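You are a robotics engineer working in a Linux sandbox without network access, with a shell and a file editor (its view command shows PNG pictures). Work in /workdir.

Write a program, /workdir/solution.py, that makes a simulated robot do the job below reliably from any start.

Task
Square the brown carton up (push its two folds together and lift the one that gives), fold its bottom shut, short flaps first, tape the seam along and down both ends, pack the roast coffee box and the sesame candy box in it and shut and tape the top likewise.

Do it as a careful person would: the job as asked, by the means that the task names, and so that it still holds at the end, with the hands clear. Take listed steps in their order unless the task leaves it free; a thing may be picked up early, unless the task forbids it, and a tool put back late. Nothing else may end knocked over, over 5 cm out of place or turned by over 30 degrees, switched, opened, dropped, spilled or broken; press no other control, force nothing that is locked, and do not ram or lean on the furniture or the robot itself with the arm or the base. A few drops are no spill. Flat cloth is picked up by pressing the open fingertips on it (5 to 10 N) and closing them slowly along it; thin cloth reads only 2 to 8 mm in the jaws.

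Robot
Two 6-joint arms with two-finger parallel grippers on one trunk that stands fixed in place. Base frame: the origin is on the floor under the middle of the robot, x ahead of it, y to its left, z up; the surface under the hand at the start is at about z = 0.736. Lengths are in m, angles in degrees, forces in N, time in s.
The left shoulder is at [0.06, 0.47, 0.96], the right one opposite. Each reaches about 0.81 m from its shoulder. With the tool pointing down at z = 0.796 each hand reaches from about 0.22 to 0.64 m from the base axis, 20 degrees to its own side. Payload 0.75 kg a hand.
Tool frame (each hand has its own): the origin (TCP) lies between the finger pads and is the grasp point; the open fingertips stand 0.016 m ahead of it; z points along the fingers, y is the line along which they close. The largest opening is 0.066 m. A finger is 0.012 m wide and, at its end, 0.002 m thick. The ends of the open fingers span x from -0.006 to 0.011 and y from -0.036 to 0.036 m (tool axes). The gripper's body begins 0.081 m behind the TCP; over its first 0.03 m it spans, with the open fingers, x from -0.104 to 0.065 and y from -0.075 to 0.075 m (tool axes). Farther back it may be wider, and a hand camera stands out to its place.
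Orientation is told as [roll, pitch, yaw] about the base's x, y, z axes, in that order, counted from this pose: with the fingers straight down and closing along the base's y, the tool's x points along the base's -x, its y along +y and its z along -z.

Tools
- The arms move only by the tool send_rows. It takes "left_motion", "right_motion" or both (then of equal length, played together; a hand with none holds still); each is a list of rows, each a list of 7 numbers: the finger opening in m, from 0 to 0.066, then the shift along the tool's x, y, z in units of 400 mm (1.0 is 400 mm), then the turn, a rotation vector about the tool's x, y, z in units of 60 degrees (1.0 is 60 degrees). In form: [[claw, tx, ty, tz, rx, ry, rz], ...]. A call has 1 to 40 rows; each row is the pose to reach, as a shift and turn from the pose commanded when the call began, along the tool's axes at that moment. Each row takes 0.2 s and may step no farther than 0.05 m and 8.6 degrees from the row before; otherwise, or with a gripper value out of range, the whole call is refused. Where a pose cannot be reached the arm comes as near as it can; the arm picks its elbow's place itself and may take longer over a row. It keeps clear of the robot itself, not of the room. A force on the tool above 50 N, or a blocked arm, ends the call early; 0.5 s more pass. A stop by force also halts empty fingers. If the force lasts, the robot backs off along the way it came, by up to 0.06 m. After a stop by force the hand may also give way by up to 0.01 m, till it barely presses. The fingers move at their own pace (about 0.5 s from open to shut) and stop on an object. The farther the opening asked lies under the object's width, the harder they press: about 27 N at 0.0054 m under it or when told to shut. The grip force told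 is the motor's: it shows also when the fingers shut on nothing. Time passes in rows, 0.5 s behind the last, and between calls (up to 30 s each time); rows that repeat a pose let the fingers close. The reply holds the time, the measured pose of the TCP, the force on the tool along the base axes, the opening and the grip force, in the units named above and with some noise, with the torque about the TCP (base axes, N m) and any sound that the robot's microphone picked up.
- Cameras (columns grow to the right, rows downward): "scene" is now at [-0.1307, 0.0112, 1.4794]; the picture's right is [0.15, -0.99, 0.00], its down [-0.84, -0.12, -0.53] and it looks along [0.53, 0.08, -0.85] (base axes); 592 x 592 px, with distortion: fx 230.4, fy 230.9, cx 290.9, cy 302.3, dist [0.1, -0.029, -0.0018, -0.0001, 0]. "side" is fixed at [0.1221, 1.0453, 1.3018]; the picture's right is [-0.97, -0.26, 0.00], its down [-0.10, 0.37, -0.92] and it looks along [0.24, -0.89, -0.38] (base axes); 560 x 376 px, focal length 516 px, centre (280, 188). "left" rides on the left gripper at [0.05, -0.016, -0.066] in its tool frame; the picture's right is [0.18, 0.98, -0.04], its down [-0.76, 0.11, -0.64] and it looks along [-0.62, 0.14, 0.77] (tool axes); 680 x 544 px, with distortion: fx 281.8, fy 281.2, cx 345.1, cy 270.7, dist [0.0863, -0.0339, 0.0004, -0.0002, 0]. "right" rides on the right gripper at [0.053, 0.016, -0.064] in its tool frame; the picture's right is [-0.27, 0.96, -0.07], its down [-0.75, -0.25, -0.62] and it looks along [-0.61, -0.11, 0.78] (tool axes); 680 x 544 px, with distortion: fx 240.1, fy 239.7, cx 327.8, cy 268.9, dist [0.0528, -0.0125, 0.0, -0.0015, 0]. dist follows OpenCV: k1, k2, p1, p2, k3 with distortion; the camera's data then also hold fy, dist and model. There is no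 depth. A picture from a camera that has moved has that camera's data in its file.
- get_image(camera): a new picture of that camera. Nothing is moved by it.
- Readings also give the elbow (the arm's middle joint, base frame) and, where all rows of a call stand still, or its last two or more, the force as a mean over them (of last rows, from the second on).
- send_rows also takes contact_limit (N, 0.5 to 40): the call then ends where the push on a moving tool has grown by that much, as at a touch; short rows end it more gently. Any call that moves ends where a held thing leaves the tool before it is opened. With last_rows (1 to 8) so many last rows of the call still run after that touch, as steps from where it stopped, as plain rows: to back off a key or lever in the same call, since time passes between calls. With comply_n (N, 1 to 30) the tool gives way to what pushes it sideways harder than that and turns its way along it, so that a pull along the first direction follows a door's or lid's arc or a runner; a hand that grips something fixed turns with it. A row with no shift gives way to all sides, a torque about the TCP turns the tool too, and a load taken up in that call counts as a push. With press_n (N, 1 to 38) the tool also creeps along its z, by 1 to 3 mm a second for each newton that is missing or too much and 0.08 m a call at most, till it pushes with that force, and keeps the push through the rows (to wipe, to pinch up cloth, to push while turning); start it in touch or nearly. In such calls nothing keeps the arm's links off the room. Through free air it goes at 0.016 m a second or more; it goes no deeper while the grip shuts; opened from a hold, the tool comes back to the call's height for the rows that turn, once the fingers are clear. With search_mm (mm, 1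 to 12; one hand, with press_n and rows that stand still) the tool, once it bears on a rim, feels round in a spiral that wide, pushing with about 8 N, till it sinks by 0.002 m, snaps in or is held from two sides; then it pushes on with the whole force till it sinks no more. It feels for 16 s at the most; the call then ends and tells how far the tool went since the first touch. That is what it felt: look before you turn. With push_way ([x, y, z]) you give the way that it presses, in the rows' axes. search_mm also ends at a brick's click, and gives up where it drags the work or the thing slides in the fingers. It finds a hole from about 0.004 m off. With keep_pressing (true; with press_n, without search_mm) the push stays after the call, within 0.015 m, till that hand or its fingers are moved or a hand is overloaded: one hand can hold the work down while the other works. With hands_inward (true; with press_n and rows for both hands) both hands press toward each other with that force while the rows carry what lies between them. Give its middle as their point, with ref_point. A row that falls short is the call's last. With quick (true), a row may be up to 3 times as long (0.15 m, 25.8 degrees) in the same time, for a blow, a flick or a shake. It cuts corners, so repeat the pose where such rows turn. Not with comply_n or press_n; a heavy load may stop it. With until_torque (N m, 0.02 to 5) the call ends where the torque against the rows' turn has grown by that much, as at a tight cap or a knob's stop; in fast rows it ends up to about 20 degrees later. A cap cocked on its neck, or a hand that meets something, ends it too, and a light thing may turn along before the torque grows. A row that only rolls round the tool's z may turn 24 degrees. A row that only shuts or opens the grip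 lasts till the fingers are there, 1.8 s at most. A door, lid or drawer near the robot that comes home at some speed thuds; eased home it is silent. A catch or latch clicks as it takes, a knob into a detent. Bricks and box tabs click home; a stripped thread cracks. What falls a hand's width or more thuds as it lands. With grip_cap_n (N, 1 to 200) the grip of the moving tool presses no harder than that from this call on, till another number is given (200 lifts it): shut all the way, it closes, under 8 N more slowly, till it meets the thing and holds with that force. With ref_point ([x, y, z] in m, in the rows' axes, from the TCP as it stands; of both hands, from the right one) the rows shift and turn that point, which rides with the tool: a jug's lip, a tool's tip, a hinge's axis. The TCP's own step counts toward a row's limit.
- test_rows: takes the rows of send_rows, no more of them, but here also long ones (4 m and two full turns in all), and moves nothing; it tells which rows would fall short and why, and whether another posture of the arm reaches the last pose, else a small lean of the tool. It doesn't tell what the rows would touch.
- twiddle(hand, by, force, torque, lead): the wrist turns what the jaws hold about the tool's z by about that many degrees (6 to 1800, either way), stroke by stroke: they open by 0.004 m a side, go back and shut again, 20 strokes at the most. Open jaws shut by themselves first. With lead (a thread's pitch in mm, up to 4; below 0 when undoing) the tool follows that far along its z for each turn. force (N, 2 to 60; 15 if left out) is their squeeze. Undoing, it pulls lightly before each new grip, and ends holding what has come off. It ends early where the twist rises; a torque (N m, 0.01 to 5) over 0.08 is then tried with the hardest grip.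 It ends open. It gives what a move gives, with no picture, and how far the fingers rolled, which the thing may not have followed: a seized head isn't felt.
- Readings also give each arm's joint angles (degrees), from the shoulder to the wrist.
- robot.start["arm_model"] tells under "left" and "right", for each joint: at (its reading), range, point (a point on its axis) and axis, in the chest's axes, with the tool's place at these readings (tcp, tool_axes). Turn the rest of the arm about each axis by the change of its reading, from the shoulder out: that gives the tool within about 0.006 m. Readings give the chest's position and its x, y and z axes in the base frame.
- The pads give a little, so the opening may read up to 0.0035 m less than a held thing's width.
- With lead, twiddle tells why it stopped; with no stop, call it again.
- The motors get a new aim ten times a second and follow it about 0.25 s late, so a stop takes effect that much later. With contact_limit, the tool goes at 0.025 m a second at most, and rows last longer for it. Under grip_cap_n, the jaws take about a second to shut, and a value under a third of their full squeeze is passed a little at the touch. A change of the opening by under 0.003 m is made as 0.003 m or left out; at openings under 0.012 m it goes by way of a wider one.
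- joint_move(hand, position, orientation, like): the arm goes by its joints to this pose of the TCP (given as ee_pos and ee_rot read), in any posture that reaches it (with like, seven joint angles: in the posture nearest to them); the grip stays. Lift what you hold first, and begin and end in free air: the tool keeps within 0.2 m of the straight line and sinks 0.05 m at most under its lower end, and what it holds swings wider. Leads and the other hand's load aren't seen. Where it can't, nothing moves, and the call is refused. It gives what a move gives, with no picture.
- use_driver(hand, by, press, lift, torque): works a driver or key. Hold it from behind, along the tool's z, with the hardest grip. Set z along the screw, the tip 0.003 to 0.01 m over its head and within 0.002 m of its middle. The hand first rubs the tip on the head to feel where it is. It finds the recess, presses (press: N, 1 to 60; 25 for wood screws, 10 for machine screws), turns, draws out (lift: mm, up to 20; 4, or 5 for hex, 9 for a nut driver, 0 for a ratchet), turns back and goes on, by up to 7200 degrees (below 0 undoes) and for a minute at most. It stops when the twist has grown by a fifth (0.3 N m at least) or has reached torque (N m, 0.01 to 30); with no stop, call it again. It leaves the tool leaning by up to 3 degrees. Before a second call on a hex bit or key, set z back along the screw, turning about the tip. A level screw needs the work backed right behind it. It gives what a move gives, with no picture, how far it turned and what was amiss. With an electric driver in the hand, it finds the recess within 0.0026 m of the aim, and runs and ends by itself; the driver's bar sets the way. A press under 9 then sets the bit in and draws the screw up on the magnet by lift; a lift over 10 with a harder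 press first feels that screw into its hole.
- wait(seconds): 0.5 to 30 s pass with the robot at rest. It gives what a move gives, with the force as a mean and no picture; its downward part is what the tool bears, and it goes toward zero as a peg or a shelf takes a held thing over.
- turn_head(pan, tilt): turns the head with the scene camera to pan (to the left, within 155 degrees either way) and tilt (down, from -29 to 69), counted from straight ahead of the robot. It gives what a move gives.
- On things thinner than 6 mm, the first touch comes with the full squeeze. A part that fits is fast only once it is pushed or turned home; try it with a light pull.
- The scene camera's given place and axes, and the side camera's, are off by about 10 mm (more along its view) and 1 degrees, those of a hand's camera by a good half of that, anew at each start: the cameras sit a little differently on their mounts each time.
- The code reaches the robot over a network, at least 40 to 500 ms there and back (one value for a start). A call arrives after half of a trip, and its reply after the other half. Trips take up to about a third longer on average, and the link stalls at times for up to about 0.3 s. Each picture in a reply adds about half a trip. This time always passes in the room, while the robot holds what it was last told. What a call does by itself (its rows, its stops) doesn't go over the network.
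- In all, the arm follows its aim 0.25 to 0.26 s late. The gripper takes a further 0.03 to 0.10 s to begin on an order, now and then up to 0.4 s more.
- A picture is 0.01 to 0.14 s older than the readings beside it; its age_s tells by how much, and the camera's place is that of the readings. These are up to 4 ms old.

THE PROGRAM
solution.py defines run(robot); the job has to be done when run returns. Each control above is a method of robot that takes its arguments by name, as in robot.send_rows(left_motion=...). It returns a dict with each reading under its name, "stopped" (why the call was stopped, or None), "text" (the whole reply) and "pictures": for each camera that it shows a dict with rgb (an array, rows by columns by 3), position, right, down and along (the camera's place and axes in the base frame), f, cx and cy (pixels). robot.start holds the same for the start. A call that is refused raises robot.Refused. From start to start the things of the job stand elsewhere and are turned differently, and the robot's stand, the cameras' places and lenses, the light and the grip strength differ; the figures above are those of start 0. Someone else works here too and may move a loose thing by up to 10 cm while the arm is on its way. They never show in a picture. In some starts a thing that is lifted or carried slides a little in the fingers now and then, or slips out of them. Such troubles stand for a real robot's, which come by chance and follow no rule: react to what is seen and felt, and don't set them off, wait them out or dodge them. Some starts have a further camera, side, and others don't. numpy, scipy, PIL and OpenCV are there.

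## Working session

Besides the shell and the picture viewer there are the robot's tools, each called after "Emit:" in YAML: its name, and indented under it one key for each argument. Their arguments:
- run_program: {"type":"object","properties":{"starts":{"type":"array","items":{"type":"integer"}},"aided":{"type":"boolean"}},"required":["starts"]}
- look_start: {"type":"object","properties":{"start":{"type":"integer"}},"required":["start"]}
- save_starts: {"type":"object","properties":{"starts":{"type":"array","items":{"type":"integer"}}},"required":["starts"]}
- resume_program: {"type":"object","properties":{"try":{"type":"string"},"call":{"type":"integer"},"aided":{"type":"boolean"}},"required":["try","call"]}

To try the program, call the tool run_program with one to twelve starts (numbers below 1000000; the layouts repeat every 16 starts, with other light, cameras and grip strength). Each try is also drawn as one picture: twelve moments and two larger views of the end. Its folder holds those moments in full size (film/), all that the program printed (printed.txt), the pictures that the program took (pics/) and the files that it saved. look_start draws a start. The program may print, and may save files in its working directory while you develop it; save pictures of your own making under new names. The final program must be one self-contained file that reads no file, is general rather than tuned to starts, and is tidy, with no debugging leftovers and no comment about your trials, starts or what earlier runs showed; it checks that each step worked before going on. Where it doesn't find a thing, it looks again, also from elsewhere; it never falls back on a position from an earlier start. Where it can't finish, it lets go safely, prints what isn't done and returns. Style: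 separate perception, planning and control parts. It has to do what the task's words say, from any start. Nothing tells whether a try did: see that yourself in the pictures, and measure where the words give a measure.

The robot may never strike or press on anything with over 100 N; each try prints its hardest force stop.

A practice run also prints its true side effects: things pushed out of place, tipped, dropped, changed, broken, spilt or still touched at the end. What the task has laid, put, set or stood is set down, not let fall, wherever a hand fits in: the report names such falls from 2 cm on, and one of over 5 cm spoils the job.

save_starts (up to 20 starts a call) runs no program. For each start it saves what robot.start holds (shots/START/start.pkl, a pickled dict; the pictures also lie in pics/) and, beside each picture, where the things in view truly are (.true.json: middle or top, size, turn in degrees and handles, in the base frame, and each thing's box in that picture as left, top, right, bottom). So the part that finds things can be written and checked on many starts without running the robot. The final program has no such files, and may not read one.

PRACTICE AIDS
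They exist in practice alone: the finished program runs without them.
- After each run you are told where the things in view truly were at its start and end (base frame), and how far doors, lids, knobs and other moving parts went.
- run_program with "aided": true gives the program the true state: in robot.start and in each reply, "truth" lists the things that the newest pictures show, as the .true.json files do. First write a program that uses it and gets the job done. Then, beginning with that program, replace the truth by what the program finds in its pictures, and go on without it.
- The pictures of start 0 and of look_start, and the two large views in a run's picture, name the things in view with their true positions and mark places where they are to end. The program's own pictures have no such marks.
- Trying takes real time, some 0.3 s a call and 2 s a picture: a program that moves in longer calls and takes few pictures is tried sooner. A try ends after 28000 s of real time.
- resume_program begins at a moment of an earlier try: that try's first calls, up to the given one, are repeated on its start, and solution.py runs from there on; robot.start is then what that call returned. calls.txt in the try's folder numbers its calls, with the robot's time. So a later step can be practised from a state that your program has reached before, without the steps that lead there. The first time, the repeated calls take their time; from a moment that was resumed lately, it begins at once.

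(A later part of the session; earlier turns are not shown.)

```bash
cd /workdir; cat src/h_job.py
```

```text
# ----------------------------------------------------------------------------
# The job
# ----------------------------------------------------------------------------

SHUT = (90, 90, 90, 90)
BOX_SQUEEZE, FULL_SQUEEZE = 11, 200

LYING_SPREAD = (0.02, 0.02, 0, 0, 0, 5, 6, 0, 0, 0, 0)
HANGING_SPREAD = (0.02, 0.02, 0.01, 10, 10, 10, 10, 0, 0, 0, 0)
STANDING_SPREAD = (0.025, 0.025, 0, 0, 0, 10, 8, 3, 3, 3, 3)
OPEN_SPREAD = (0.025, 0.025, 0, 0, 0, 8, 1.5, 3, 3, 8, 6)
SHUT_SPREAD = (0.025, 0.025, 0, 0, 0, 8, 1.5, 0, 0, 0, 0)


def require(condition, complaint):
    if not condition:
        raise Failure(complaint)


def close_to(a, b, distance, angle):
    return norm((a - b)[:3, 3]) < distance and norm(rotation_between(a, b)) < angle


class Workshop:
    """What is known of the bench and the things on it, and how the arms get about among them."""

    def __init__(self, robot):
        self.rig = Rig(robot)
        self.sight = Sight(self.rig)
        self.left, self.right = self.rig.arms
        self.room = self.place = None
        self.flat = self.carton = self.gun = None
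        self.boxes = {}

    def things(self, *but):
        """The bulk of the things that lie on the bench, without the named ones."""
        bulks = {name: box.shape() for name, box in self.boxes.items()}
        if self.gun is not None:
            bulks["gun"] = gun_bulk(self.gun)
        if self.carton or self.flat is not None:
            bulks["carton"] = self.carton.shape() if self.carton else flat_bulk(self.flat)
        return [solid for name, bulk in bulks.items() if name not in but for solid in bulk]

    def views_of(self, name, *arms):
        return [view.without(self.things(name)) for view in self.sight.look(*arms)]

    def see_flat(self, *arms):
        base = find_flat_carton(self.views_of("carton", *arms), self.room.bench)
        require(base is not None, "the flat carton is not to be seen")
        self.flat, self.carton = base, None
        return base

    def see_carton(self, guess, spread, *arms, resting=True):
        carton = find_carton(self.views_of("carton", *arms), guess, spread, self.room.bench if resting else None)
        require(carton, "the carton does not look as it should")
        self.flat, self.carton = None, carton
        return carton

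    def see_box(self, name, *arms):
        box = find_box(self.views_of(name, *arms), self.room.bench, name)
        require(box, f"the {name} is not to be seen")
        self.boxes[name] = box
        return box

    def see_gun(self, *arms):
        base = find_gun(self.views_of("gun", *arms), self.room.bench)
        require(base is not None, "the tape gun is not to be seen")
        self.gun = base
        return base

    def survey(self, view, bench):
        """Finds the gun, the boxes and the bench's extent in a view in which the flat carton is known."""
        self.boxes, self.gun = {}, find_gun([view.without(flat_shape(self.flat))], bench)
        require(self.gun is not None, "the tape gun is not to be seen")
        for name in 2 * list(BOX_SIZES):
            box = find_box([view.without(self.things(name))], bench, name)
            if box:
                self.boxes[name] = box
        require(len(self.boxes) == len(BOX_SIZES), "a box is not to be seen")
        self.room = Room(bench, *survey_bench(view, bench, self.things()))

    def swing(self, arm, goal, grip=None):
        """Takes an arm to these joint angles, round whatever is in the way and never turning its load over."""
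        arm.ease()
        other = self.rig.other(arm)
        cuboids, others = self.things(), other.spheres(other.q)
        route = find_route(arm.spheres, lambda spheres: self.room.clearances(spheres, cuboids, others),
                           lambda q: arm.model.tool(q)[2, :3] @ arm.cargo.top > -0.2, arm.aim_q, goal)
        require(route, f"the {arm.name} arm finds no way")
        self.rig.swing(arm, route, grip)

    def travel(self, arm, *poses, grip=None):
        """Takes a hand to the first pose, in a posture from which it can go on through the others."""
        path = best_path(arm.model, list(poses), arm.aim_q)
        require(path, f"the {arm.name} hand cannot reach {poses[-1][:3, 3].round(2)}")
        self.swing(arm, path[0], grip)

    def park(self, *arms):
        for arm in arms:
            self.swing(arm, PARKED)


class Job(Workshop):
    """The steps of the job. Each one looks first, and checks what it has done."""

    def __init__(self, robot):
        super().__init__(robot)
        self.gun_home = self.gun_grip = self.held_box = None

    # Getting ready

    def calibrate(self):
        self.rig.call("turn_head", pan=0, tilt=55)
        for arm in self.rig.arms:
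            self.rig.anchor(arm)
        self.rig.play({arm: [(PARKED, OPEN, np.zeros(3))] for arm in self.rig.arms})
        shots = [self.sight.shot()]
        scene = shots[0][2]
        self.flat = before = find_flat_carton([scene], BENCH_HEIGHT, 0.015)
        require(before is not None, "the flat carton is not to be seen")
        self.survey(scene, before[2, 3])
        target, cuboids = flat_middle(before)[:3, 3], self.things()
        for arm in self.rig.arms:
            candidates = viewpoints(arm.model, target, (0.22, 0.38),
                                    lambda q: self.room.clearances(arm.spheres(q), cuboids).min() > 0.06, 90)
            for q in telling_views(arm.model, candidates, target, 8):
                self.swing(arm, q)
                self.rig.wait(0.5)
                shots.append(self.sight.shot(arm))
            self.park(arm)
        require(close_to(before, self.see_flat(), 0.003, 1), "the carton was moved while it was measured")
        calibration = Calibration({arm.name: arm.told for arm in self.rig.arms}, scene.camera, before)
        require(np.percentile(calibration.solve(shots), 25) > 0.5, "the cameras do not agree")
        self.sight.scene_camera, self.flat = calibration.scene, placed(calibration.base)
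        for arm in self.rig.arms:
            arm.model = calibration.arms[arm.name]

    def make_room(self):
        """Chooses the work place, and sets the boxes down beside it ready for packing."""
        self.survey(self.sight.look()[0], self.flat[2, 3])
        self.place = choose_place(self.room, self.right.model, self.gun)
        waiting = list(BOX_SIZES)
        while waiting:
            waiting.sort(key=lambda name: -max((grasp[0] for grasp in self.grasps(self.left, name, SHIFTING_GRIPS)), default=-99))
            self.attempt(self.set_aside, waiting.pop(0))

    # Boxes

    def grasps(self, arm, name, grips):
        cuboids = self.things(name)
        return box_grasps(arm.model, self.boxes[name], lambda spheres: self.room.clearances(spheres, cuboids), grips)

    def take_box(self, arm, name, grips):
        for _ in range(3):
            grasps = self.grasps(arm, name, grips)
            require(grasps, f"the {arm.name} hand cannot take the {name}")
            _, expected, grip = grasps[0]
            self.travel(arm, backed(expected.base @ grip, 0.1), expected.base @ grip, grip=OPEN)
            box = self.see_box(name, arm)
            box = replace(box, base=box.base @ turn_z(180 * (box.base[:3, 0] @ expected.base[:3, 0] < 0)))
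            if close_to(box.base, expected.base, 0.015, 12):
                break
        else:
            raise Failure(f"the {name} does not stay in its place")
        grip = raised(grip, box.size[2] - expected.size[2])
        tool = box.base @ grip
        self.rig.steer(arm.to(backed(tool, 0.04), tool), most=2, speed=0.08)
        self.rig.move(arm.to(grip=0), hold=5, grip_cap_n=BOX_SQUEEZE)
        require(abs(arm.gap + 0.002 - box.size[1]) < 0.007, f"the fingers missed the {name}")
        self.held_box = self.boxes.pop(name), grip
        arm.cargo = Cargo(filling_spheres(box.shape(), tool), tool[2, :3], 5000 * box.size.prod())
        self.rig.move(arm.to(raised(tool, 0.04)), speed=0.06)

    def release_box(self, arm):
        self.held_box, arm.cargo = None, arm.NOTHING
        self.rig.move(arm.to())
        self.rig.move(arm.to(grip=min(OPEN, arm.gap + 0.014)), hold=2)
        self.rig.move(arm.to(), grip_cap_n=FULL_SQUEEZE)

    def put_box(self, arm, places):
        box, grip = self.held_box
        base = next((base for base in places
                     if best_path(arm.model, [raised(base @ grip, 0.04), base @ grip, backed(base @ grip, 0.08)], PARKED)), None)
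        require(base is not None, f"there is no room for the {box.name}")
        self.travel(arm, raised(base @ grip, 0.04), base @ grip)
        self.rig.steer(arm.to(raised(base @ grip, 0.012), raised(base @ grip, -0.001)), most=3)
        self.release_box(arm)
        self.boxes[box.name] = replace(box, base=base)
        self.rig.move(arm.to(backed(arm.aim, 0.08), grip=OPEN))

    def set_aside(self, name):
        box = self.see_box(name)
        if not self.grasps(self.left, name, SHIFTING_GRIPS):
            self.park(self.left)
            self.take_box(self.right, name, SHIFTING_GRIPS)
            self.put_box(self.right, relay_places(self.room, self.left.model, box, self.things()))
            self.park(self.right)
        self.take_box(self.left, name, SHIFTING_GRIPS)
        self.put_box(self.left, parking_places(self.room, self.left.model, self.place, box, self.things()))

    # Squaring the carton up

    def drag(self, holds, start, end):
        """Slides the flat carton under fingertips; holds gives each arm's pose on it."""
        for arm, tool in holds.items():
            self.travel(arm, raised(tool, 0.05), tool, end @ inverse(start) @ tool, grip=OPEN)
        if close_to(self.see_flat(), start, 0.01, 3):
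            self.rig.move(*(arm.to(tool) for arm, tool in holds.items()), speed=0.06)
            self.rig.move(*(arm.to(push=-3 * Z) for arm in holds))
            middles = [blend(flat_middle(start), flat_middle(end), share) for share in (0.3, 0.65, 1)]
            self.rig.steer(*(arm.to(*(middle @ inverse(flat_middle(start)) @ tool for middle in middles))
                             for arm, tool in holds.items()), most=2, speed=0.07)
            for arm in holds:
                arm.ease()
            self.rig.move(*(arm.to(raised(arm.aim, 0.06), push=0) for arm in holds))

    def lay_out(self):
        """Brings the flat carton to where both hands reach its folds."""
        goal = opening_base(self.place)
        for _ in range(8):
            base = self.see_flat()
            way, turn = (flat_middle(goal) - flat_middle(base))[:3, 3], wrap(heading(goal) - heading(base))
            if norm(way) < 0.012 and abs(turn) < 4:
                return
            if norm(way) > 0.06:
                arm = min(self.rig.arms, key=lambda arm: norm(arm.model.shoulder - flat_middle(base)[:3, 3]))
                self.park(self.rig.other(arm))
                homeward = unit((arm.model.shoulder - flat_middle(goal)[:3, 3]) * (1, 1, 0))
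                self.drag({arm: pressing(base, homeward, 0)}, base, shift(*way) @ base)
            else:
                turn /= np.ceil(abs(turn) / 50 + 1e-6)
                outward = turn_z(-turn / 2)[:3, 1]
                self.drag({self.right: pressing(base, -outward, 0.11), self.left: pressing(base, outward, 0.11)},
                          base, shift(*way) @ flat_middle(base) @ turn_z(turn) @ shift(-WIDTH / 2))
        raise Failure("the flat carton does not follow the fingers")

    def open_up(self):
        """Pushes the two folds together and lifts the right one, which gives; the right hand stays on it."""
        rig, left, right = self.rig, self.left, self.right
        self.lay_out()
        base = self.flat
        self.travel(left, at_left_fold(base, 0.02, 0.06), at_left_fold(base), grip=OPEN)
        self.travel(right, raised(at_right_fold(base, 2, 0.02), 0.055), at_right_fold(base, 2),
                    at_right_fold(base, 95, lean=45), grip=OPEN)
        require(close_to(self.see_flat(left, right), base, 0.015, 4), "the flat carton was moved")
        base, along = self.flat, self.flat[:3, 0]
        rig.move(left.to(grip=0), right.to(grip=0))
        rig.steer(left.to(at_left_fold(base, 0.018, 0.006), at_left_fold(base, 0.008)),
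                  right.to(at_right_fold(base, 2, 0.014), at_right_fold(base, 2, 0.007)), most=1.5)
        rig.move(left.to(at_left_fold(base)), right.to(at_right_fold(base, 2)), speed=0.03)
        rig.move(left.to(push=5 * along), right.to(push=-5 * along))
        rig.move(right.to(raised(right.aim, 0.02)), speed=0.03)

        def span():
            return norm(apply(left.pose, TIP * Z) - apply(right.pose, TIP * Z))

        flat_span = span()
        for force in (11, 14, 17):
            rig.move(left.to(push=force * along), right.to(push=-force * along))
        for force in (12, 20, 25):
            rig.move(left.to(push=force * along), right.to(at_right_fold(base, 30), push=-force * along), speed=0.04)
            if span() < flat_span - 0.007:
                break
        require(0.007 < flat_span - span() < 0.05, "the carton did not give")
        rig.move(left.to(at_left_fold(base, 0, 0.004, 44), push=6 * along),
                 right.to(at_right_fold(base, 40), push=-6 * along), speed=0.04)
        rig.move(left.to(push=along), right.to(*(at_right_fold(base, corner, lean=45) for corner in (50, 60, 70, 80, 88, 95)),
                                               push=-along), speed=0.06)
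        rig.move(right.to(push=-10 * Z - 2 * along))
        rig.move(left.to(at_left_fold(base, 0.04, 0.006, 44), at_left_fold(base, 0.08, 0.1, 55), push=0))
        require(self.see_carton(Carton.lying(base, 93), LYING_SPREAD).corner > 75, "the carton fell flat again")

    def stand_up(self):
        """Takes the lying carton by a short bottom flap and stands it on its top flaps."""
        rig, left, right, carton = self.rig, self.left, self.right, self.carton
        hold = pinching(carton, -1, 38, 0.018, 0.107)
        goal = Carton(raised(self.place, HALF_TUBE) @ turn_z(-10), 55)
        first, last = carton.end_wall(-1), goal.end_wall(-1)

        def tool(share, lift):
            middle = first[:3, 3] + share * (last - first)[:3, 3]
            middle[2] = self.room.bench + lift + SIDE * cos(90 * share) + HALF_TUBE * sin(90 * share)
            turn = heading(first) + share * wrap(heading(last) - heading(first))
            return shift(*middle) @ turn_z(turn) @ turn_x(90 - 90 * share) @ inverse(first) @ hold

        way = [tool(share, 0.03) for share in (0.05, 0.25, 0.5, 0.75, 1)]
        self.travel(left, backed(hold, 0.055), hold, *way, grip=0.045)
        rig.steer(left.to(backed(hold, 0.04), hold), most=2, speed=0.08)
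        self.pinch(left)
        rig.move(right.to(push=0))
        outward = carton.middle[:3, 0]
        rig.move(right.to(shift(*0.04 * outward + 0.01 * Z) @ right.aim, shift(*0.13 * outward + 0.1 * Z) @ right.aim), speed=0.08)
        self.park(right)
        rig.move(left.to(*way), speed=0.08)
< truncated lines 297-314 >
...n of the carton."""
        for _ in range(3):
            expected = self.carton
            for arm, hold in holds.items():
                self.travel(arm, raised(hold(expected), 0.07), hold(expected), grip=0.045)
            carton = self.see_carton(expected, spread, *holds)
            if close_to(carton.middle, expected.middle, 0.02, 10):
                self.rig.steer(*(arm.to(raised(hold(carton), 0.05), hold(carton)) for arm, hold in holds.items()), most=2, speed=0.08)
                return self.pinch(*holds)
        raise Failure("the carton does not stay in its place")

    def square_up(self):
        """Bends the corners past square until they no longer spring back; the left hand keeps its hold."""
        rig, left, right = self.rig, self.left, self.right
        holds = {left: lambda carton: pinching(carton, -1, 6), right: lambda carton: pinching(carton, 1, -25)}

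        def carry(*stages):
            cartons = [Carton(raised(self.place, HALF_TUBE + lift) @ turn_z(turn), corner) for turn, corner, lift in stages]
            rig.move(*(arm.to(*map(hold, cartons)) for arm, hold in holds.items()), speed=0.08)
            return cartons[-1]

        for corner in (148, 160, 168):
            self.take_flaps(STANDING_SPREAD, holds)
            carry((-35, 100, 0.004), (-60, 125, 0.004), (-70, corner, 0.004))
            rig.wait(15)
            goal = carry((-60, 125, 0.004), (-35, 100, 0.004), (0, 90, 0.004), (0, 90, 0))
            rig.move(left.to(grip=0.04), right.to(grip=0.04), hold=2)
            rig.move(left.to(raised(left.aim, 0.07)), right.to(raised(right.aim, 0.07)))
            if abs(self.see_carton(goal, STANDING_SPREAD).corner - 90) < 5:
                return
        raise Failure("the carton does not stay square")

    # Folding

    def splay(self):
        """Bends the long flaps outward so that a hand gets in, and brings the carton to the work place."""
        rig, left, right = self.rig, self.left, self.right
        self.take_flaps(OPEN_SPREAD, {left: lambda carton: splaying(carton.rim, 1, -carton.upper[3]),
                                      right: lambda carton: splaying(carton.rim, -1, -carton.upper[2])})
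        goal = Carton(self.place, upper=(0, 0, -47, -12), lower=self.carton.lower).resting(self.room.bench)

        def bend(*angles):
            rig.move(left.to(*(splaying(goal.rim, 1, angle / 3) for angle in angles)),
                     right.to(*(splaying(goal.rim, -1, angle) for angle in angles)), speed=0.08)

        bend(25, 50, 70, 84)
        rig.wait(10)
        bend(65, 47)
        rig.move(left.to(grip=0.03), right.to(grip=0.03), hold=2)
        rig.move(left.to(backed(left.aim, 0.07)), right.to(backed(right.aim, 0.1)))
        require(self.see_carton(goal, OPEN_SPREAD).upper[2] < -33, "the long flap does not stay aside")

    def fold_short_flaps(self):
        """Ends with the open right hand holding both of them down."""
        rig, left, right = self.rig, self.left, self.right
        self.take_flaps(OPEN_SPREAD, {right: lambda carton: pinching(carton, 1, -25, 0)})
        rig.move(right.to(push=-10 * Z))
        rim = self.carton.rim
        self.travel(left, raised(on_near_flap(rim, -25, 0.06), 0.05), on_near_flap(rim, 99, 0.044), grip=0.052)
        rig.move(left.to(on_near_flap(rim, -12, 0.055)))
        rig.steer(left.to(*(on_near_flap(rim, angle, 0.055 - angle / 9000) for angle in (10, 30, 50, 70, 86, 99))), again=1)
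        left.ease(keep_force=True)
        rig.move(right.to(push=0))
        rig.move(right.to(grip=0.02), hold=1)
        rig.move(right.to(on_far_flap(rim, -10, 0.055), grip=OPEN), speed=0.05)
        rig.steer(right.to(*(on_far_flap(rim, angle, 0.055 - angle / 12000) for angle in (10, 30, 50, 70, 90, 100))), left.to())
        rig.steer(right.to(on_far_flap(rim, 98, 0.075), on_short_flaps(rim)), left.to(), speed=0.04, again=1)
        left.ease()
        rig.move(left.to(raised(left.aim, 0.05), leaning(rim, (-0.13, 0.05, 0.13), -26, 10), push=0), speed=0.08)
        rig.steer(right.to(), most=16, again=2)
        self.carton = replace(self.carton, upper=(96, 96, *self.carton.upper[2:]))

    def crease(self, side, angle, seconds):
        """Bends a long flap inward between the left hand's fingers, which puts no sideways load on the carton."""
        rig, left, index = self.rig, self.left, 2 + (side > 0)
        rim, start = self.carton.rim, self.carton.upper[index]
        self.travel(left, backed(bending(rim, side, start), 0.06), *(bending(rim, side, a) for a in np.linspace(start, angle, 4)), grip=0.045)
        carton = self.see_carton(self.carton, OPEN_SPREAD, left)
        rim, start = carton.rim, carton.upper[index]
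        rig.steer(left.to(backed(bending(rim, side, start), 0.04), bending(rim, side, start)), most=2, speed=0.08)
        self.pinch(left)
        rig.move(left.to(*(bending(rim, side, a) for a in np.linspace(start, angle, 8))))
        rig.wait(seconds)
        rig.move(left.to(*(bending(rim, side, share * angle) for share in (0.8, 0.6))))
        rig.move(left.to(grip=0.02), hold=2)
        rig.move(left.to(backed(left.aim, 0.05)))
        self.carton = carton.changed((0.55 * angle - start) * np.eye(11)[7 + index])

    def fold_long_flaps(self):
        rig, left, right = self.rig, self.left, self.right
        self.crease(1, 58, 3)
        rim = self.see_carton(self.carton, OPEN_SPREAD).rim
        self.travel(left, raised(on_left_flap(rim, 20, 0.06), 0.04), on_left_flap(rim, 90, 0.05), grip=OPEN)
        rig.steer(left.to(*(on_left_flap(rim, angle, 0.066 - angle / 6000) for angle in (25, 45, 60, 75, 90))), again=1)
        rig.wait(4)
        left.ease()
        right.ease()
        rig.move(right.to(raised(right.aim, 0.04), backed(raised(right.aim, 0.04), 0.1), grip=0.04), speed=0.08)
        self.park(right)
        rig.move(left.to(on_left_flap(rim, 60, 0.055), raised(on_left_flap(rim, 40, 0.06), 0.05)), speed=0.06)
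        self.see_carton(replace(self.carton, upper=(90, 90, self.carton.upper[2], 50)), OPEN_SPREAD)
        self.crease(-1, 78, 8)

    def hold_shut(self):
        """Presses both long flaps down with the open left hand astride the seam."""
        rig, left = self.rig, self.left
        self.travel(left, astride_seam(self.carton.rim, 0.09), astride_seam(self.carton.rim, 0), grip=OPEN)
        carton = self.see_carton(self.carton, OPEN_SPREAD, left)
        across = FLAP / 2 * (sin(carton.upper[2]) - sin(carton.upper[3]))
        rig.steer(left.to(*(astride_seam(carton.rim, height, across * height / 0.06) for height in (0.07, 0.05, 0.035, 0.02, 0))), most=5)
        left.ease()
        rig.move(left.to(push=-28 * Z))
        self.see_carton(replace(carton, upper=SHUT), SHUT_SPREAD)

    # Taping

    def take_gun(self):
        rig, right = self.rig, self.right
        for _ in range(3):
            expected = self.gun
            self.travel(right, backed(expected @ GUN_GRIP, 0.13), expected @ GUN_GRIP, raised(expected @ GUN_GRIP, 0.06), grip=OPEN)
            if close_to(self.see_gun(right), expected, 0.015, 8):
                break
        else:
            raise Failure("the tape gun does not stay in its place")
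        tool = self.gun @ GUN_GRIP
        rig.steer(right.to(backed(tool, 0.06), backed(tool, 0.012), tool, grip=0.05), most=2, speed=0.08)
        rig.move(right.to(grip=0), hold=4)
        require(0.016 < right.gap < 0.028, "the fingers missed the tape gun")
        self.gun_home, self.gun = self.gun, None
        self.hold_gun(GUN_GRIP)
        rig.move(right.to(raised(tool, 0.06)), speed=0.04)
        self.hold_gun(shift(*GUN_HOLD) @ turn_y(-8) @ shift(*-GUN_HOLD) @ GUN_GRIP)

    def hold_gun(self, grip):
        self.gun_grip = grip
        self.right.cargo = Cargo(filling_spheres(gun_bulk(np.eye(4)), grip), grip[2, :3], GUN_WEIGHT,
                                 apply(inverse(grip), GUN_MIDDLE), apply(inverse(grip), ROLLER))

    def see_held_gun(self):
        views = self.views_of("gun", self.right)
        base = find_held_gun(views, self.right.pose @ inverse(self.gun_grip))
        require(base is not None, "the tape gun does not sit in the hand")
        self.hold_gun(inverse(base) @ self.right.pose)

    def return_gun(self):
        rig, right = self.rig, self.right
        tool = self.gun_home @ self.gun_grip
        self.travel(right, raised(tool, 0.05), tool, backed(tool, 0.1))
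        rig.steer(right.to(raised(tool, 0.015), tool), most=3, speed=0.04)
        self.gun, self.gun_grip, right.cargo = self.gun_home, None, right.NOTHING
        rig.move(right.to(), hold=1)
        rig.move(right.to(grip=0.05), hold=2)
        rig.move(right.to(backed(tool, 0.1)))

    def tape(self):
        """Lays one strip up the far end, along the seam and down the near end, and cuts it."""
        rig, left, right, rim = self.rig, self.left, self.right, self.carton.rim
        far, wall = rim[:3, 0], END + ROLLER_RADIUS

        def tool(along, height, tilt=0):
            return rolling(rim, along, height, tilt) @ self.gun_grip

        def roll(along, height, tilt, push):
            rig.move(right.to(tool(along, height, tilt), push=push), speed=0.035)

        self.travel(right, shift(*-0.13 * rim[:3, 1]) @ tool(0.14, 0.02), tool(0.14, -TAIL), tool(0, 0), tool(-wall, -TAIL, 58))
        self.see_held_gun()
        rig.steer(right.to(shift(*-0.08 * rim[:3, 1]) @ tool(0.145, -0.02), tool(0.14, -TAIL)), most=2, speed=0.08)
        roll(wall, -TAIL, 0, 0)
        roll(wall, -TAIL, 0, -6 * far)
        right.ease()
        rig.listen()
        for height in (-0.035, -0.02, 0):
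            roll(wall, height, 0, -6 * far)
        for angle in (25, 50, 75):
            roll(END + ROLLER_RADIUS * cos(angle), 0.002 + ROLLER_RADIUS * sin(angle), 0, -6 * (cos(angle) * far + sin(angle) * Z))
        roll(0.105, ROLLER_RADIUS, 0, -8 * Z)
        roll(0.06, ROLLER_RADIUS, 0, -8 * Z)
        roll(0.02, ROLLER_RADIUS, 5, -12 * Z)
        require("rip" in rig.listen(), "the tape did not take")
        rig.move(left.to(push=0))
        rig.move(left.to(raised(left.aim, 0.03), shift(*0.13 * rim[:3, 1]) @ raised(left.aim, 0.05)))
        self.travel(left, backed(beside_seam(rim, 0.04), 0.02), beside_seam(rim, 0), grip=0)
        rig.move(left.to(beside_seam(rim, 0.02), beside_seam(rim, 0.003)), speed=0.06)
        rig.move(left.to(push=-25 * Z))
        for along, tilt in ((-0.03, 25), (-0.08, 45), (-0.11, 58)):
            roll(along, ROLLER_RADIUS, tilt, -6 * Z)
        roll(-wall, 0.004, 58, -2 * Z)
        roll(-wall, -0.004, 58, 4 * far)
        for height in (-0.02, -0.035, -TAIL):
            roll(-wall, height, 58, 6 * far)
        rig.listen()
        for tilt in (45, 40, 35, 30):
            roll(-wall, -TAIL, tilt, 4 * far)
            if "snap" in rig.listen():
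                break
        else:
            raise Failure("the tape was not cut")
        rig.move(right.to(tool(-0.15, 0.01 - TAIL, tilt), tool(-0.16, 0.04, tilt), push=0), speed=0.05)
        rig.move(left.to(push=0))
        rig.move(left.to(backed(left.aim, 0.1)))

    def seal(self):
        self.fold_short_flaps()
        self.fold_long_flaps()
        self.take_gun()
        self.tape()
        self.return_gun()
        self.check_seal()

    def check_seal(self):
        rim = self.see_carton(self.carton, SHUT_SPREAD).rim
        view = self.views_of("carton")[0]
        seam = apply(rim, [(along, across, CARD / 2) for along in np.linspace(-0.1, 0.1, 21) for across in (-0.006, 0.006)])
        end = apply(rim, [(-END, 0, -depth) for depth in np.linspace(0.008, 0.03, 6)])
        require(min(taped_share(view, seam), taped_share(view, end)) > 0.8, "the seam is not taped all along")

    # Packing

    def turn_over(self):
        rig, left, right = self.rig, self.left, self.right
        hands = ((left, 1), (right, -1))
        stages = ((0, 0.115), (20, 0.15), (45, 0.162), (90, 0.155), (135, 0.162), (160, 0.15), (180, 0.11))
        foot = raised(self.carton.middle, -HALF_TUBE)
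        for arm, side in hands:
            self.travel(arm, clamping(foot, side, 0, 0.12, 0.035), *(clamping(foot, side, *stage) for stage in stages),
                        grip=0.05 * (side > 0))
        require(close_to(raised(self.see_carton(self.carton, SHUT_SPREAD).middle, -HALF_TUBE), foot, 0.015, 6), "the carton was moved")
        foot = raised(self.carton.middle, -HALF_TUBE)
        rig.steer(*(arm.to(clamping(foot, side, 0, 0.092, 0.012)) for arm, side in hands), most=2)
        rig.move(*(arm.to(clamping(foot, side, 0, 0.092)) for arm, side in hands), speed=0.04)
        rig.move(*(arm.to(push=-10 * side * foot[:3, 1]) for arm, side in hands))
        rig.move(*(arm.to(*(clamping(foot, side, *stage) for stage in stages)) for arm, side in hands), speed=0.08)
        rig.move(*(arm.to(clamping(foot, side, 180, 0.086)) for arm, side in hands), speed=0.03)
        rig.move(left.to(push=0), right.to(push=0))
        rig.move(*(arm.to(clamping(foot, side, 180, 0.09, 0.02), clamping(foot, side, 180, 0.15, 0.04)) for arm, side in hands), speed=0.06)
        self.see_carton(Carton(foot, lower=90), OPEN_SPREAD)

    def pack(self, name, along):
        rig, left = self.rig, self.left
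        self.see_box(name)
        if not self.grasps(left, name, PACKING_GRIPS):
            self.set_aside(name)
        self.take_box(left, name, PACKING_GRIPS)
        grip = self.held_box[1]

        def tool(along, height):
            return self.carton.middle @ shift(along, 0, height + 2 * CARD - HALF_SHUT) @ turn_z(90) @ grip

        self.travel(left, tool(0, 0.2), tool(along, 0))
        self.see_carton(self.carton, OPEN_SPREAD)
        rig.steer(left.to(tool(0, 0.18), tool(0, 0.11), tool(0, 0.06), tool(along, 0.05), tool(along, 0)), most=2, speed=0.07)
        require(abs(left.lag[2]) < 0.008, f"the {name} does not go in")
        self.release_box(left)
        rig.move(left.to(tool(along, 0.035), tool(0, 0.05), tool(0, 0.19)), speed=0.08)

    # Keeping order

    def attempt(self, step, *arguments):
        step(*arguments)

    def steps(self):
        return [("cal", self.calibrate), ("room", self.make_room), ("open", self.open_up),
                ("stand", self.stand_up), ("square", self.square_up),
                ("splay0", self.splay), ("short", self.fold_short_flaps), ("long", self.fold_long_flaps), ("shut", self.hold_shut), ("gun", self.take_gun), ("tape", self.tape),
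                ("back", self.return_gun), ("check", self.check_seal), ("turn", self.turn_over), ("splay", self.splay),
                ("candy", lambda: self.pack("sesame candy box", -0.031)), ("coffee", lambda: self.pack("roast coffee box", 0.031)),
                ("short2", self.fold_short_flaps), ("long2", self.fold_long_flaps), ("shut2", self.hold_shut), ("gun2", self.take_gun), ("tape2", self.tape),
                ("back2", self.return_gun), ("check2", self.check_seal), ("park", lambda: self.park(self.left, self.right))]


PINCHED = (-1, 0.008)
```

```bash
cd /workdir; sed -n 295,316p src/h_job.py; cat src/f_poses.py
```

```text
        self.park(right)
        rig.move(left.to(*way), speed=0.08)
        guess = Carton(raised(last, 0.03) @ inverse(Carton(np.eye(4), 66).end_wall(-1)), 66)
        hanging = self.see_carton(guess, HANGING_SPREAD, resting=False)
        goal = replace(goal, corner=hanging.corner)
        down = goal.middle @ inverse(hanging.middle) @ left.pose
        rig.move(left.to(raised(down, 0.02)), speed=0.06)
        rig.move(left.to(down), speed=0.03)
        rig.move(left.to(grip=0.035), hold=2)
        rig.move(left.to(raised(down, 0.06)))
        self.see_carton(goal, STANDING_SPREAD)

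    def pinch(self, *arms):
        for arm in arms:
            arm.ease()
        self.rig.move(*(arm.to(grip=0) for arm in arms), hold=2)
        require(all(PINCHED[0] < arm.gap < PINCHED[1] for arm in arms), "the fingers missed a flap")

    def take_flaps(self, spread, holds):
        """Pinches upright flaps from above; holds gives, for each arm, its pose as a function of the carton."""
        for _ in range(3):
            expected = self.carton


# ----------------------------------------------------------------------------
# Planning: where the hands go. On the standing carton x points to its far end, y to its left
# ----------------------------------------------------------------------------

TIP = 0.016
WORK_HEADING = -25.0
TAIL = 0.046
GUN_GRIP = frame(GUN_HOLD, (sin(42), 0, -cos(42)), x=X)
PACKING_GRIPS = [(-0.022, 15, 0)]
SHIFTING_GRIPS = list(product((0, -0.025, 0.025), (0, 15, 30, 45, 55), (0, -8, 8)))


def raised(matrix, height):
    return shift(z=height) @ matrix


def backed(tool, distance):
    return tool @ shift(z=-distance)


def fingertips(position, z, x):
    return frame(position, z, x=x) @ shift(-0.0025, 0, -TIP)


def flat_middle(base):
    return base @ shift(WIDTH / 2)


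def opening_base(place):
    """Where the flat carton is opened, for a work place."""
    return placed((max(0.40, place[0, 3] + 0.01), place[1, 3] + 0.04, place[2, 3], -100))


def pressing(base, outward, radius):
    """Open fingertips on the flat carton, so far out from its middle; the hand leans outward."""
    point = flat_middle(base)[:3, 3] + radius * outward
    height = flat_top(apply(inverse(base), point)[0]) + 0.001
    return fingertips(point + height * Z, -sin(19) * outward - cos(19) * Z, outward)


def at_left_fold(base, out=0.0, height=0.003, lean=38):
    return base @ fingertips((-LENGTH / 2 - 0.0016 - out, 0, height), (sin(lean), 0, -cos(lean)), -Y)


def at_right_fold(base, corner, out=0.0, lean=38):
    along, height = LENGTH / 2 + WIDTH * cos(corner) + 0.0016 + out, 0.0028 + (WIDTH + 0.0025) * sin(corner)
    return base @ fingertips((along, 0, height), (-sin(lean), 0, -cos(lean)), -Y)


def pinching(carton, end, lean, along=0.01, height=0.103):
    """The hold on an upright short flap: end is -1 for the near one, and the hand leans toward the left wall."""
    return carton.end_wall(end) @ frame((0, along, height), (0, -sin(lean), -cos(lean)), x=-Y)


def leaning(rim, point, far, left, x=-Y):
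    """Fingertips at a point over the carton, the hand leaning so far toward its far end and its left side."""
    return rim @ fingertips(point, (-sin(far) / cos(far), -sin(left) / cos(left), -1), x)


def on_flap(angle, radius, off):
    """How far inward and upward of its hinge a point off a flap's outer face lies."""
    return radius * sin(angle) - off * cos(angle), radius * cos(angle) + off * sin(angle)


def on_near_flap(rim, angle, radius):
    """The left hand's far fingertip on the near flap; its other one ends up outside the wall."""
    inward, up = on_flap(angle, radius, 0.003)
    return leaning(rim, (inward - 0.112, 0.018, up - CARD), -26, 8) @ shift(y=0.027)


def on_far_flap(rim, angle, radius):
    inward, up = on_flap(angle, radius, 0.003)
    return leaning(rim, (0.112 - inward, -0.005, up - CARD), min(26, angle / 2 + 5), -18) @ shift(y=OPEN / 2)


def on_short_flaps(rim):
    """The open right hand holds the near flap down with one fingertip and the far one with the other finger's side."""
    return leaning(rim, (-0.048, -0.016, -0.008), 24, -14) @ shift(y=-OPEN / 2)


def bending(rim, side, angle):
    """The left hand's hold on the near corner of a long flap; side is 1 for the left one."""
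    hinge = rim @ shift(y=side * (SIDE - CARD / 2)) @ turn_x(side * angle)
    return hinge @ frame((-0.1, 0, 0.067), (sin(50), 0, -cos(50)), x=-X)


def on_left_flap(rim, angle, radius):
    inward, up = on_flap(angle, radius, 0.003)
    return leaning(rim, (-0.085, 0.077 - inward - OPEN / 2, up), -35, 0, x=-X)


def astride_seam(rim, height, across=0.0):
    return leaning(rim, (-0.06, across, height + 0.005), -35, 0, x=-X)


def beside_seam(rim, height):
    return leaning(rim, (-0.02, 0.06, height), 0, 42, x=Y)


def splaying(rim, side, angle):
    """The hold on a long flap that is bent outward; side is 1 for the left one."""
    hinge = rim @ shift(-side * 0.04, side * (SIDE - CARD / 2)) @ turn_x(-side * angle)
    return hinge @ frame((0, 0, 0.06), (side * sin(16), 0, -cos(16)), x=-X)


def rolling(rim, along, height, tilt):
    """The gun's pose with its roller at a point over the seam; it tilts its nose toward the near end."""
    return rim @ frame((along, 0, height), -Y, x=sin(tilt) * X - cos(tilt) * Z) @ shift(*-ROLLER)


def clamping(foot, side, turn, height, out=0.0):
    """Fingertips on the long walls: the left pair turns the carton about the right ones."""
    if side < 0:
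        return foot @ frame((0, -SIDE - out, height - 0.003), Y, x=-Z) @ turn_y(28) @ shift(0.003, 0, -TIP)
    return foot @ shift(z=height) @ turn_y(turn) @ frame((0, SIDE + out, 0), -Y, x=-X) @ shift(-0.001, 0, -TIP)


def box_grip(size, along, tilt, lean):
    """The tool's pose on a box, across its width; it tilts toward the box's x axis."""
    return shift(along, 0, size[2] - 0.008) @ turn_x(lean) @ frame((0, 0, 0), (-sin(tilt), 0, -cos(tilt)), x=X)


def low_spheres(model, side, place):
    """The room that an arm takes up near the bench while it works at the place."""
    base = opening_base(place)
    tools = [at_left_fold(base, 0.03, lean=44) if side > 0 else at_right_fold(base, 2, 0.015),
             clamping(place, side, 0, 0.09, 0.03), clamping(place, side, 180, 0.086)]
    postures = [model.nearest(tool, PARKED) for tool in tools]
    return np.vstack([arm_spheres(model.links(q), 0.0) for q in postures if q is not None])


def choose_place(room, right_model, gun):
    """The foot of the standing carton: within easy reach, well on the bench, and clear of other things."""
    def cost(place):
        overhang = 0.10 - Plan.at(room.inside, place[:3, 3])[0]
        crowding = 0.03 - Plan.at(room.clear, apply(place, [(0.19, 0, 0), (0.23, 0, 0)])).mean()
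        spheres = low_spheres(right_model, -1, place)
        grazing = (spheres[:, 3] + 0.015 - cuboid_distances(spheres[:, :3], gun_bulk(gun))).max()
        return norm(place[:2, 3] - (0.375, 0)) + 8 * max(overhang, 0) + 3 * max(crowding, 0) + 3 * max(grazing, 0)

    return min((placed((x, y, room.bench, WORK_HEADING))
                for x in np.arange(0.355, 0.44, 0.01) for y in np.arange(0, 0.041, 0.01)), key=cost)


def parking_places(room, left_model, place, box, others):
    """Poses for a box, beside the work place and pointing at the left shoulder; the roomiest come first."""
    busy, scored = low_spheres(left_model, 1, place), []
    for x, y in np.mgrid[0.29:0.62:0.015, 0.27:0.56:0.015].reshape(2, -1).T:
        base = placed((x, y, room.bench, atan2(left_model.shoulder[1] - y, left_model.shoulder[0] - x)))
        solids = replace(box, base=base).shape()
        rim = apply(base, [(along, across, 0.02) for along in (-0.065, 0, 0.065) for across in (-0.03, 0.03)])
        gaps = [Plan.at(room.inside, rim).min() + 0.015, Plan.at(room.clear, rim).min() - 0.04,
                (cuboid_distances(busy[:, :3], solids) - busy[:, 3]).min(), cuboid_distances(rim, others).min() - 0.03]
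        scored.append((min(*gaps, 0.035) - 0.01 * x, base))
    return [base for score, base in sorted(scored, key=lambda item: -item[0]) if score > 0]


def relay_places(room, left_model, box, others):
    """Poses for a box, between the arms, at which the left hand can take it."""
    for x, y, turn in product(np.arange(0.32, 0.52, 0.04), np.arange(0.16, -0.05, -0.04), (0, -30, 30, -60, 60, 90)):
        base = placed((x, y, room.bench, turn + atan2(left_model.shoulder[1] - y, left_model.shoulder[0] - x)))
        rim = apply(base, [(along, across, 0.005) for along in (-0.065, 0, 0.065) for across in (-0.03, 0.03)])
        if min(Plan.at(room.inside, rim).min(), Plan.at(room.clear, rim).min(), cuboid_distances(rim, others).min()) > 0.015:
            if box_grasps(left_model, replace(box, base=base), lambda spheres: room.clearances(spheres, others), PACKING_GRIPS):
                yield from (base, base @ turn_z(180))


def box_grasps(model, box, clearances, grips):
    """Ways to take a box, as (merit, the box with its x axis toward the hand's tilt, grip); the best come first."""
    grasps = []
    for turn, (along, tilt, lean) in product((0, 180), grips):
        turned, grip = replace(box, base=box.base @ turn_z(turn)), box_grip(box.size, along, tilt, lean)
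        tool = turned.base @ grip
        path = best_path(model, [backed(tool, 0.09), tool, raised(tool, 0.04)], PARKED)
        if path and min(q[2] for q in path) > 22:
            gap = min(clearances(arm_spheres(model.links(q), OPEN)).min() for q in path)
            merit = 600 * min(gap, 0.012) - 0.1 * abs(tilt - 15) - abs(lean) - 100 * abs(along) - 0.03 * abs(path[-1][5])
            if gap > -0.008:
                grasps.append((merit, turned, grip))
    return sorted(grasps, key=lambda grasp: -grasp[0])
```

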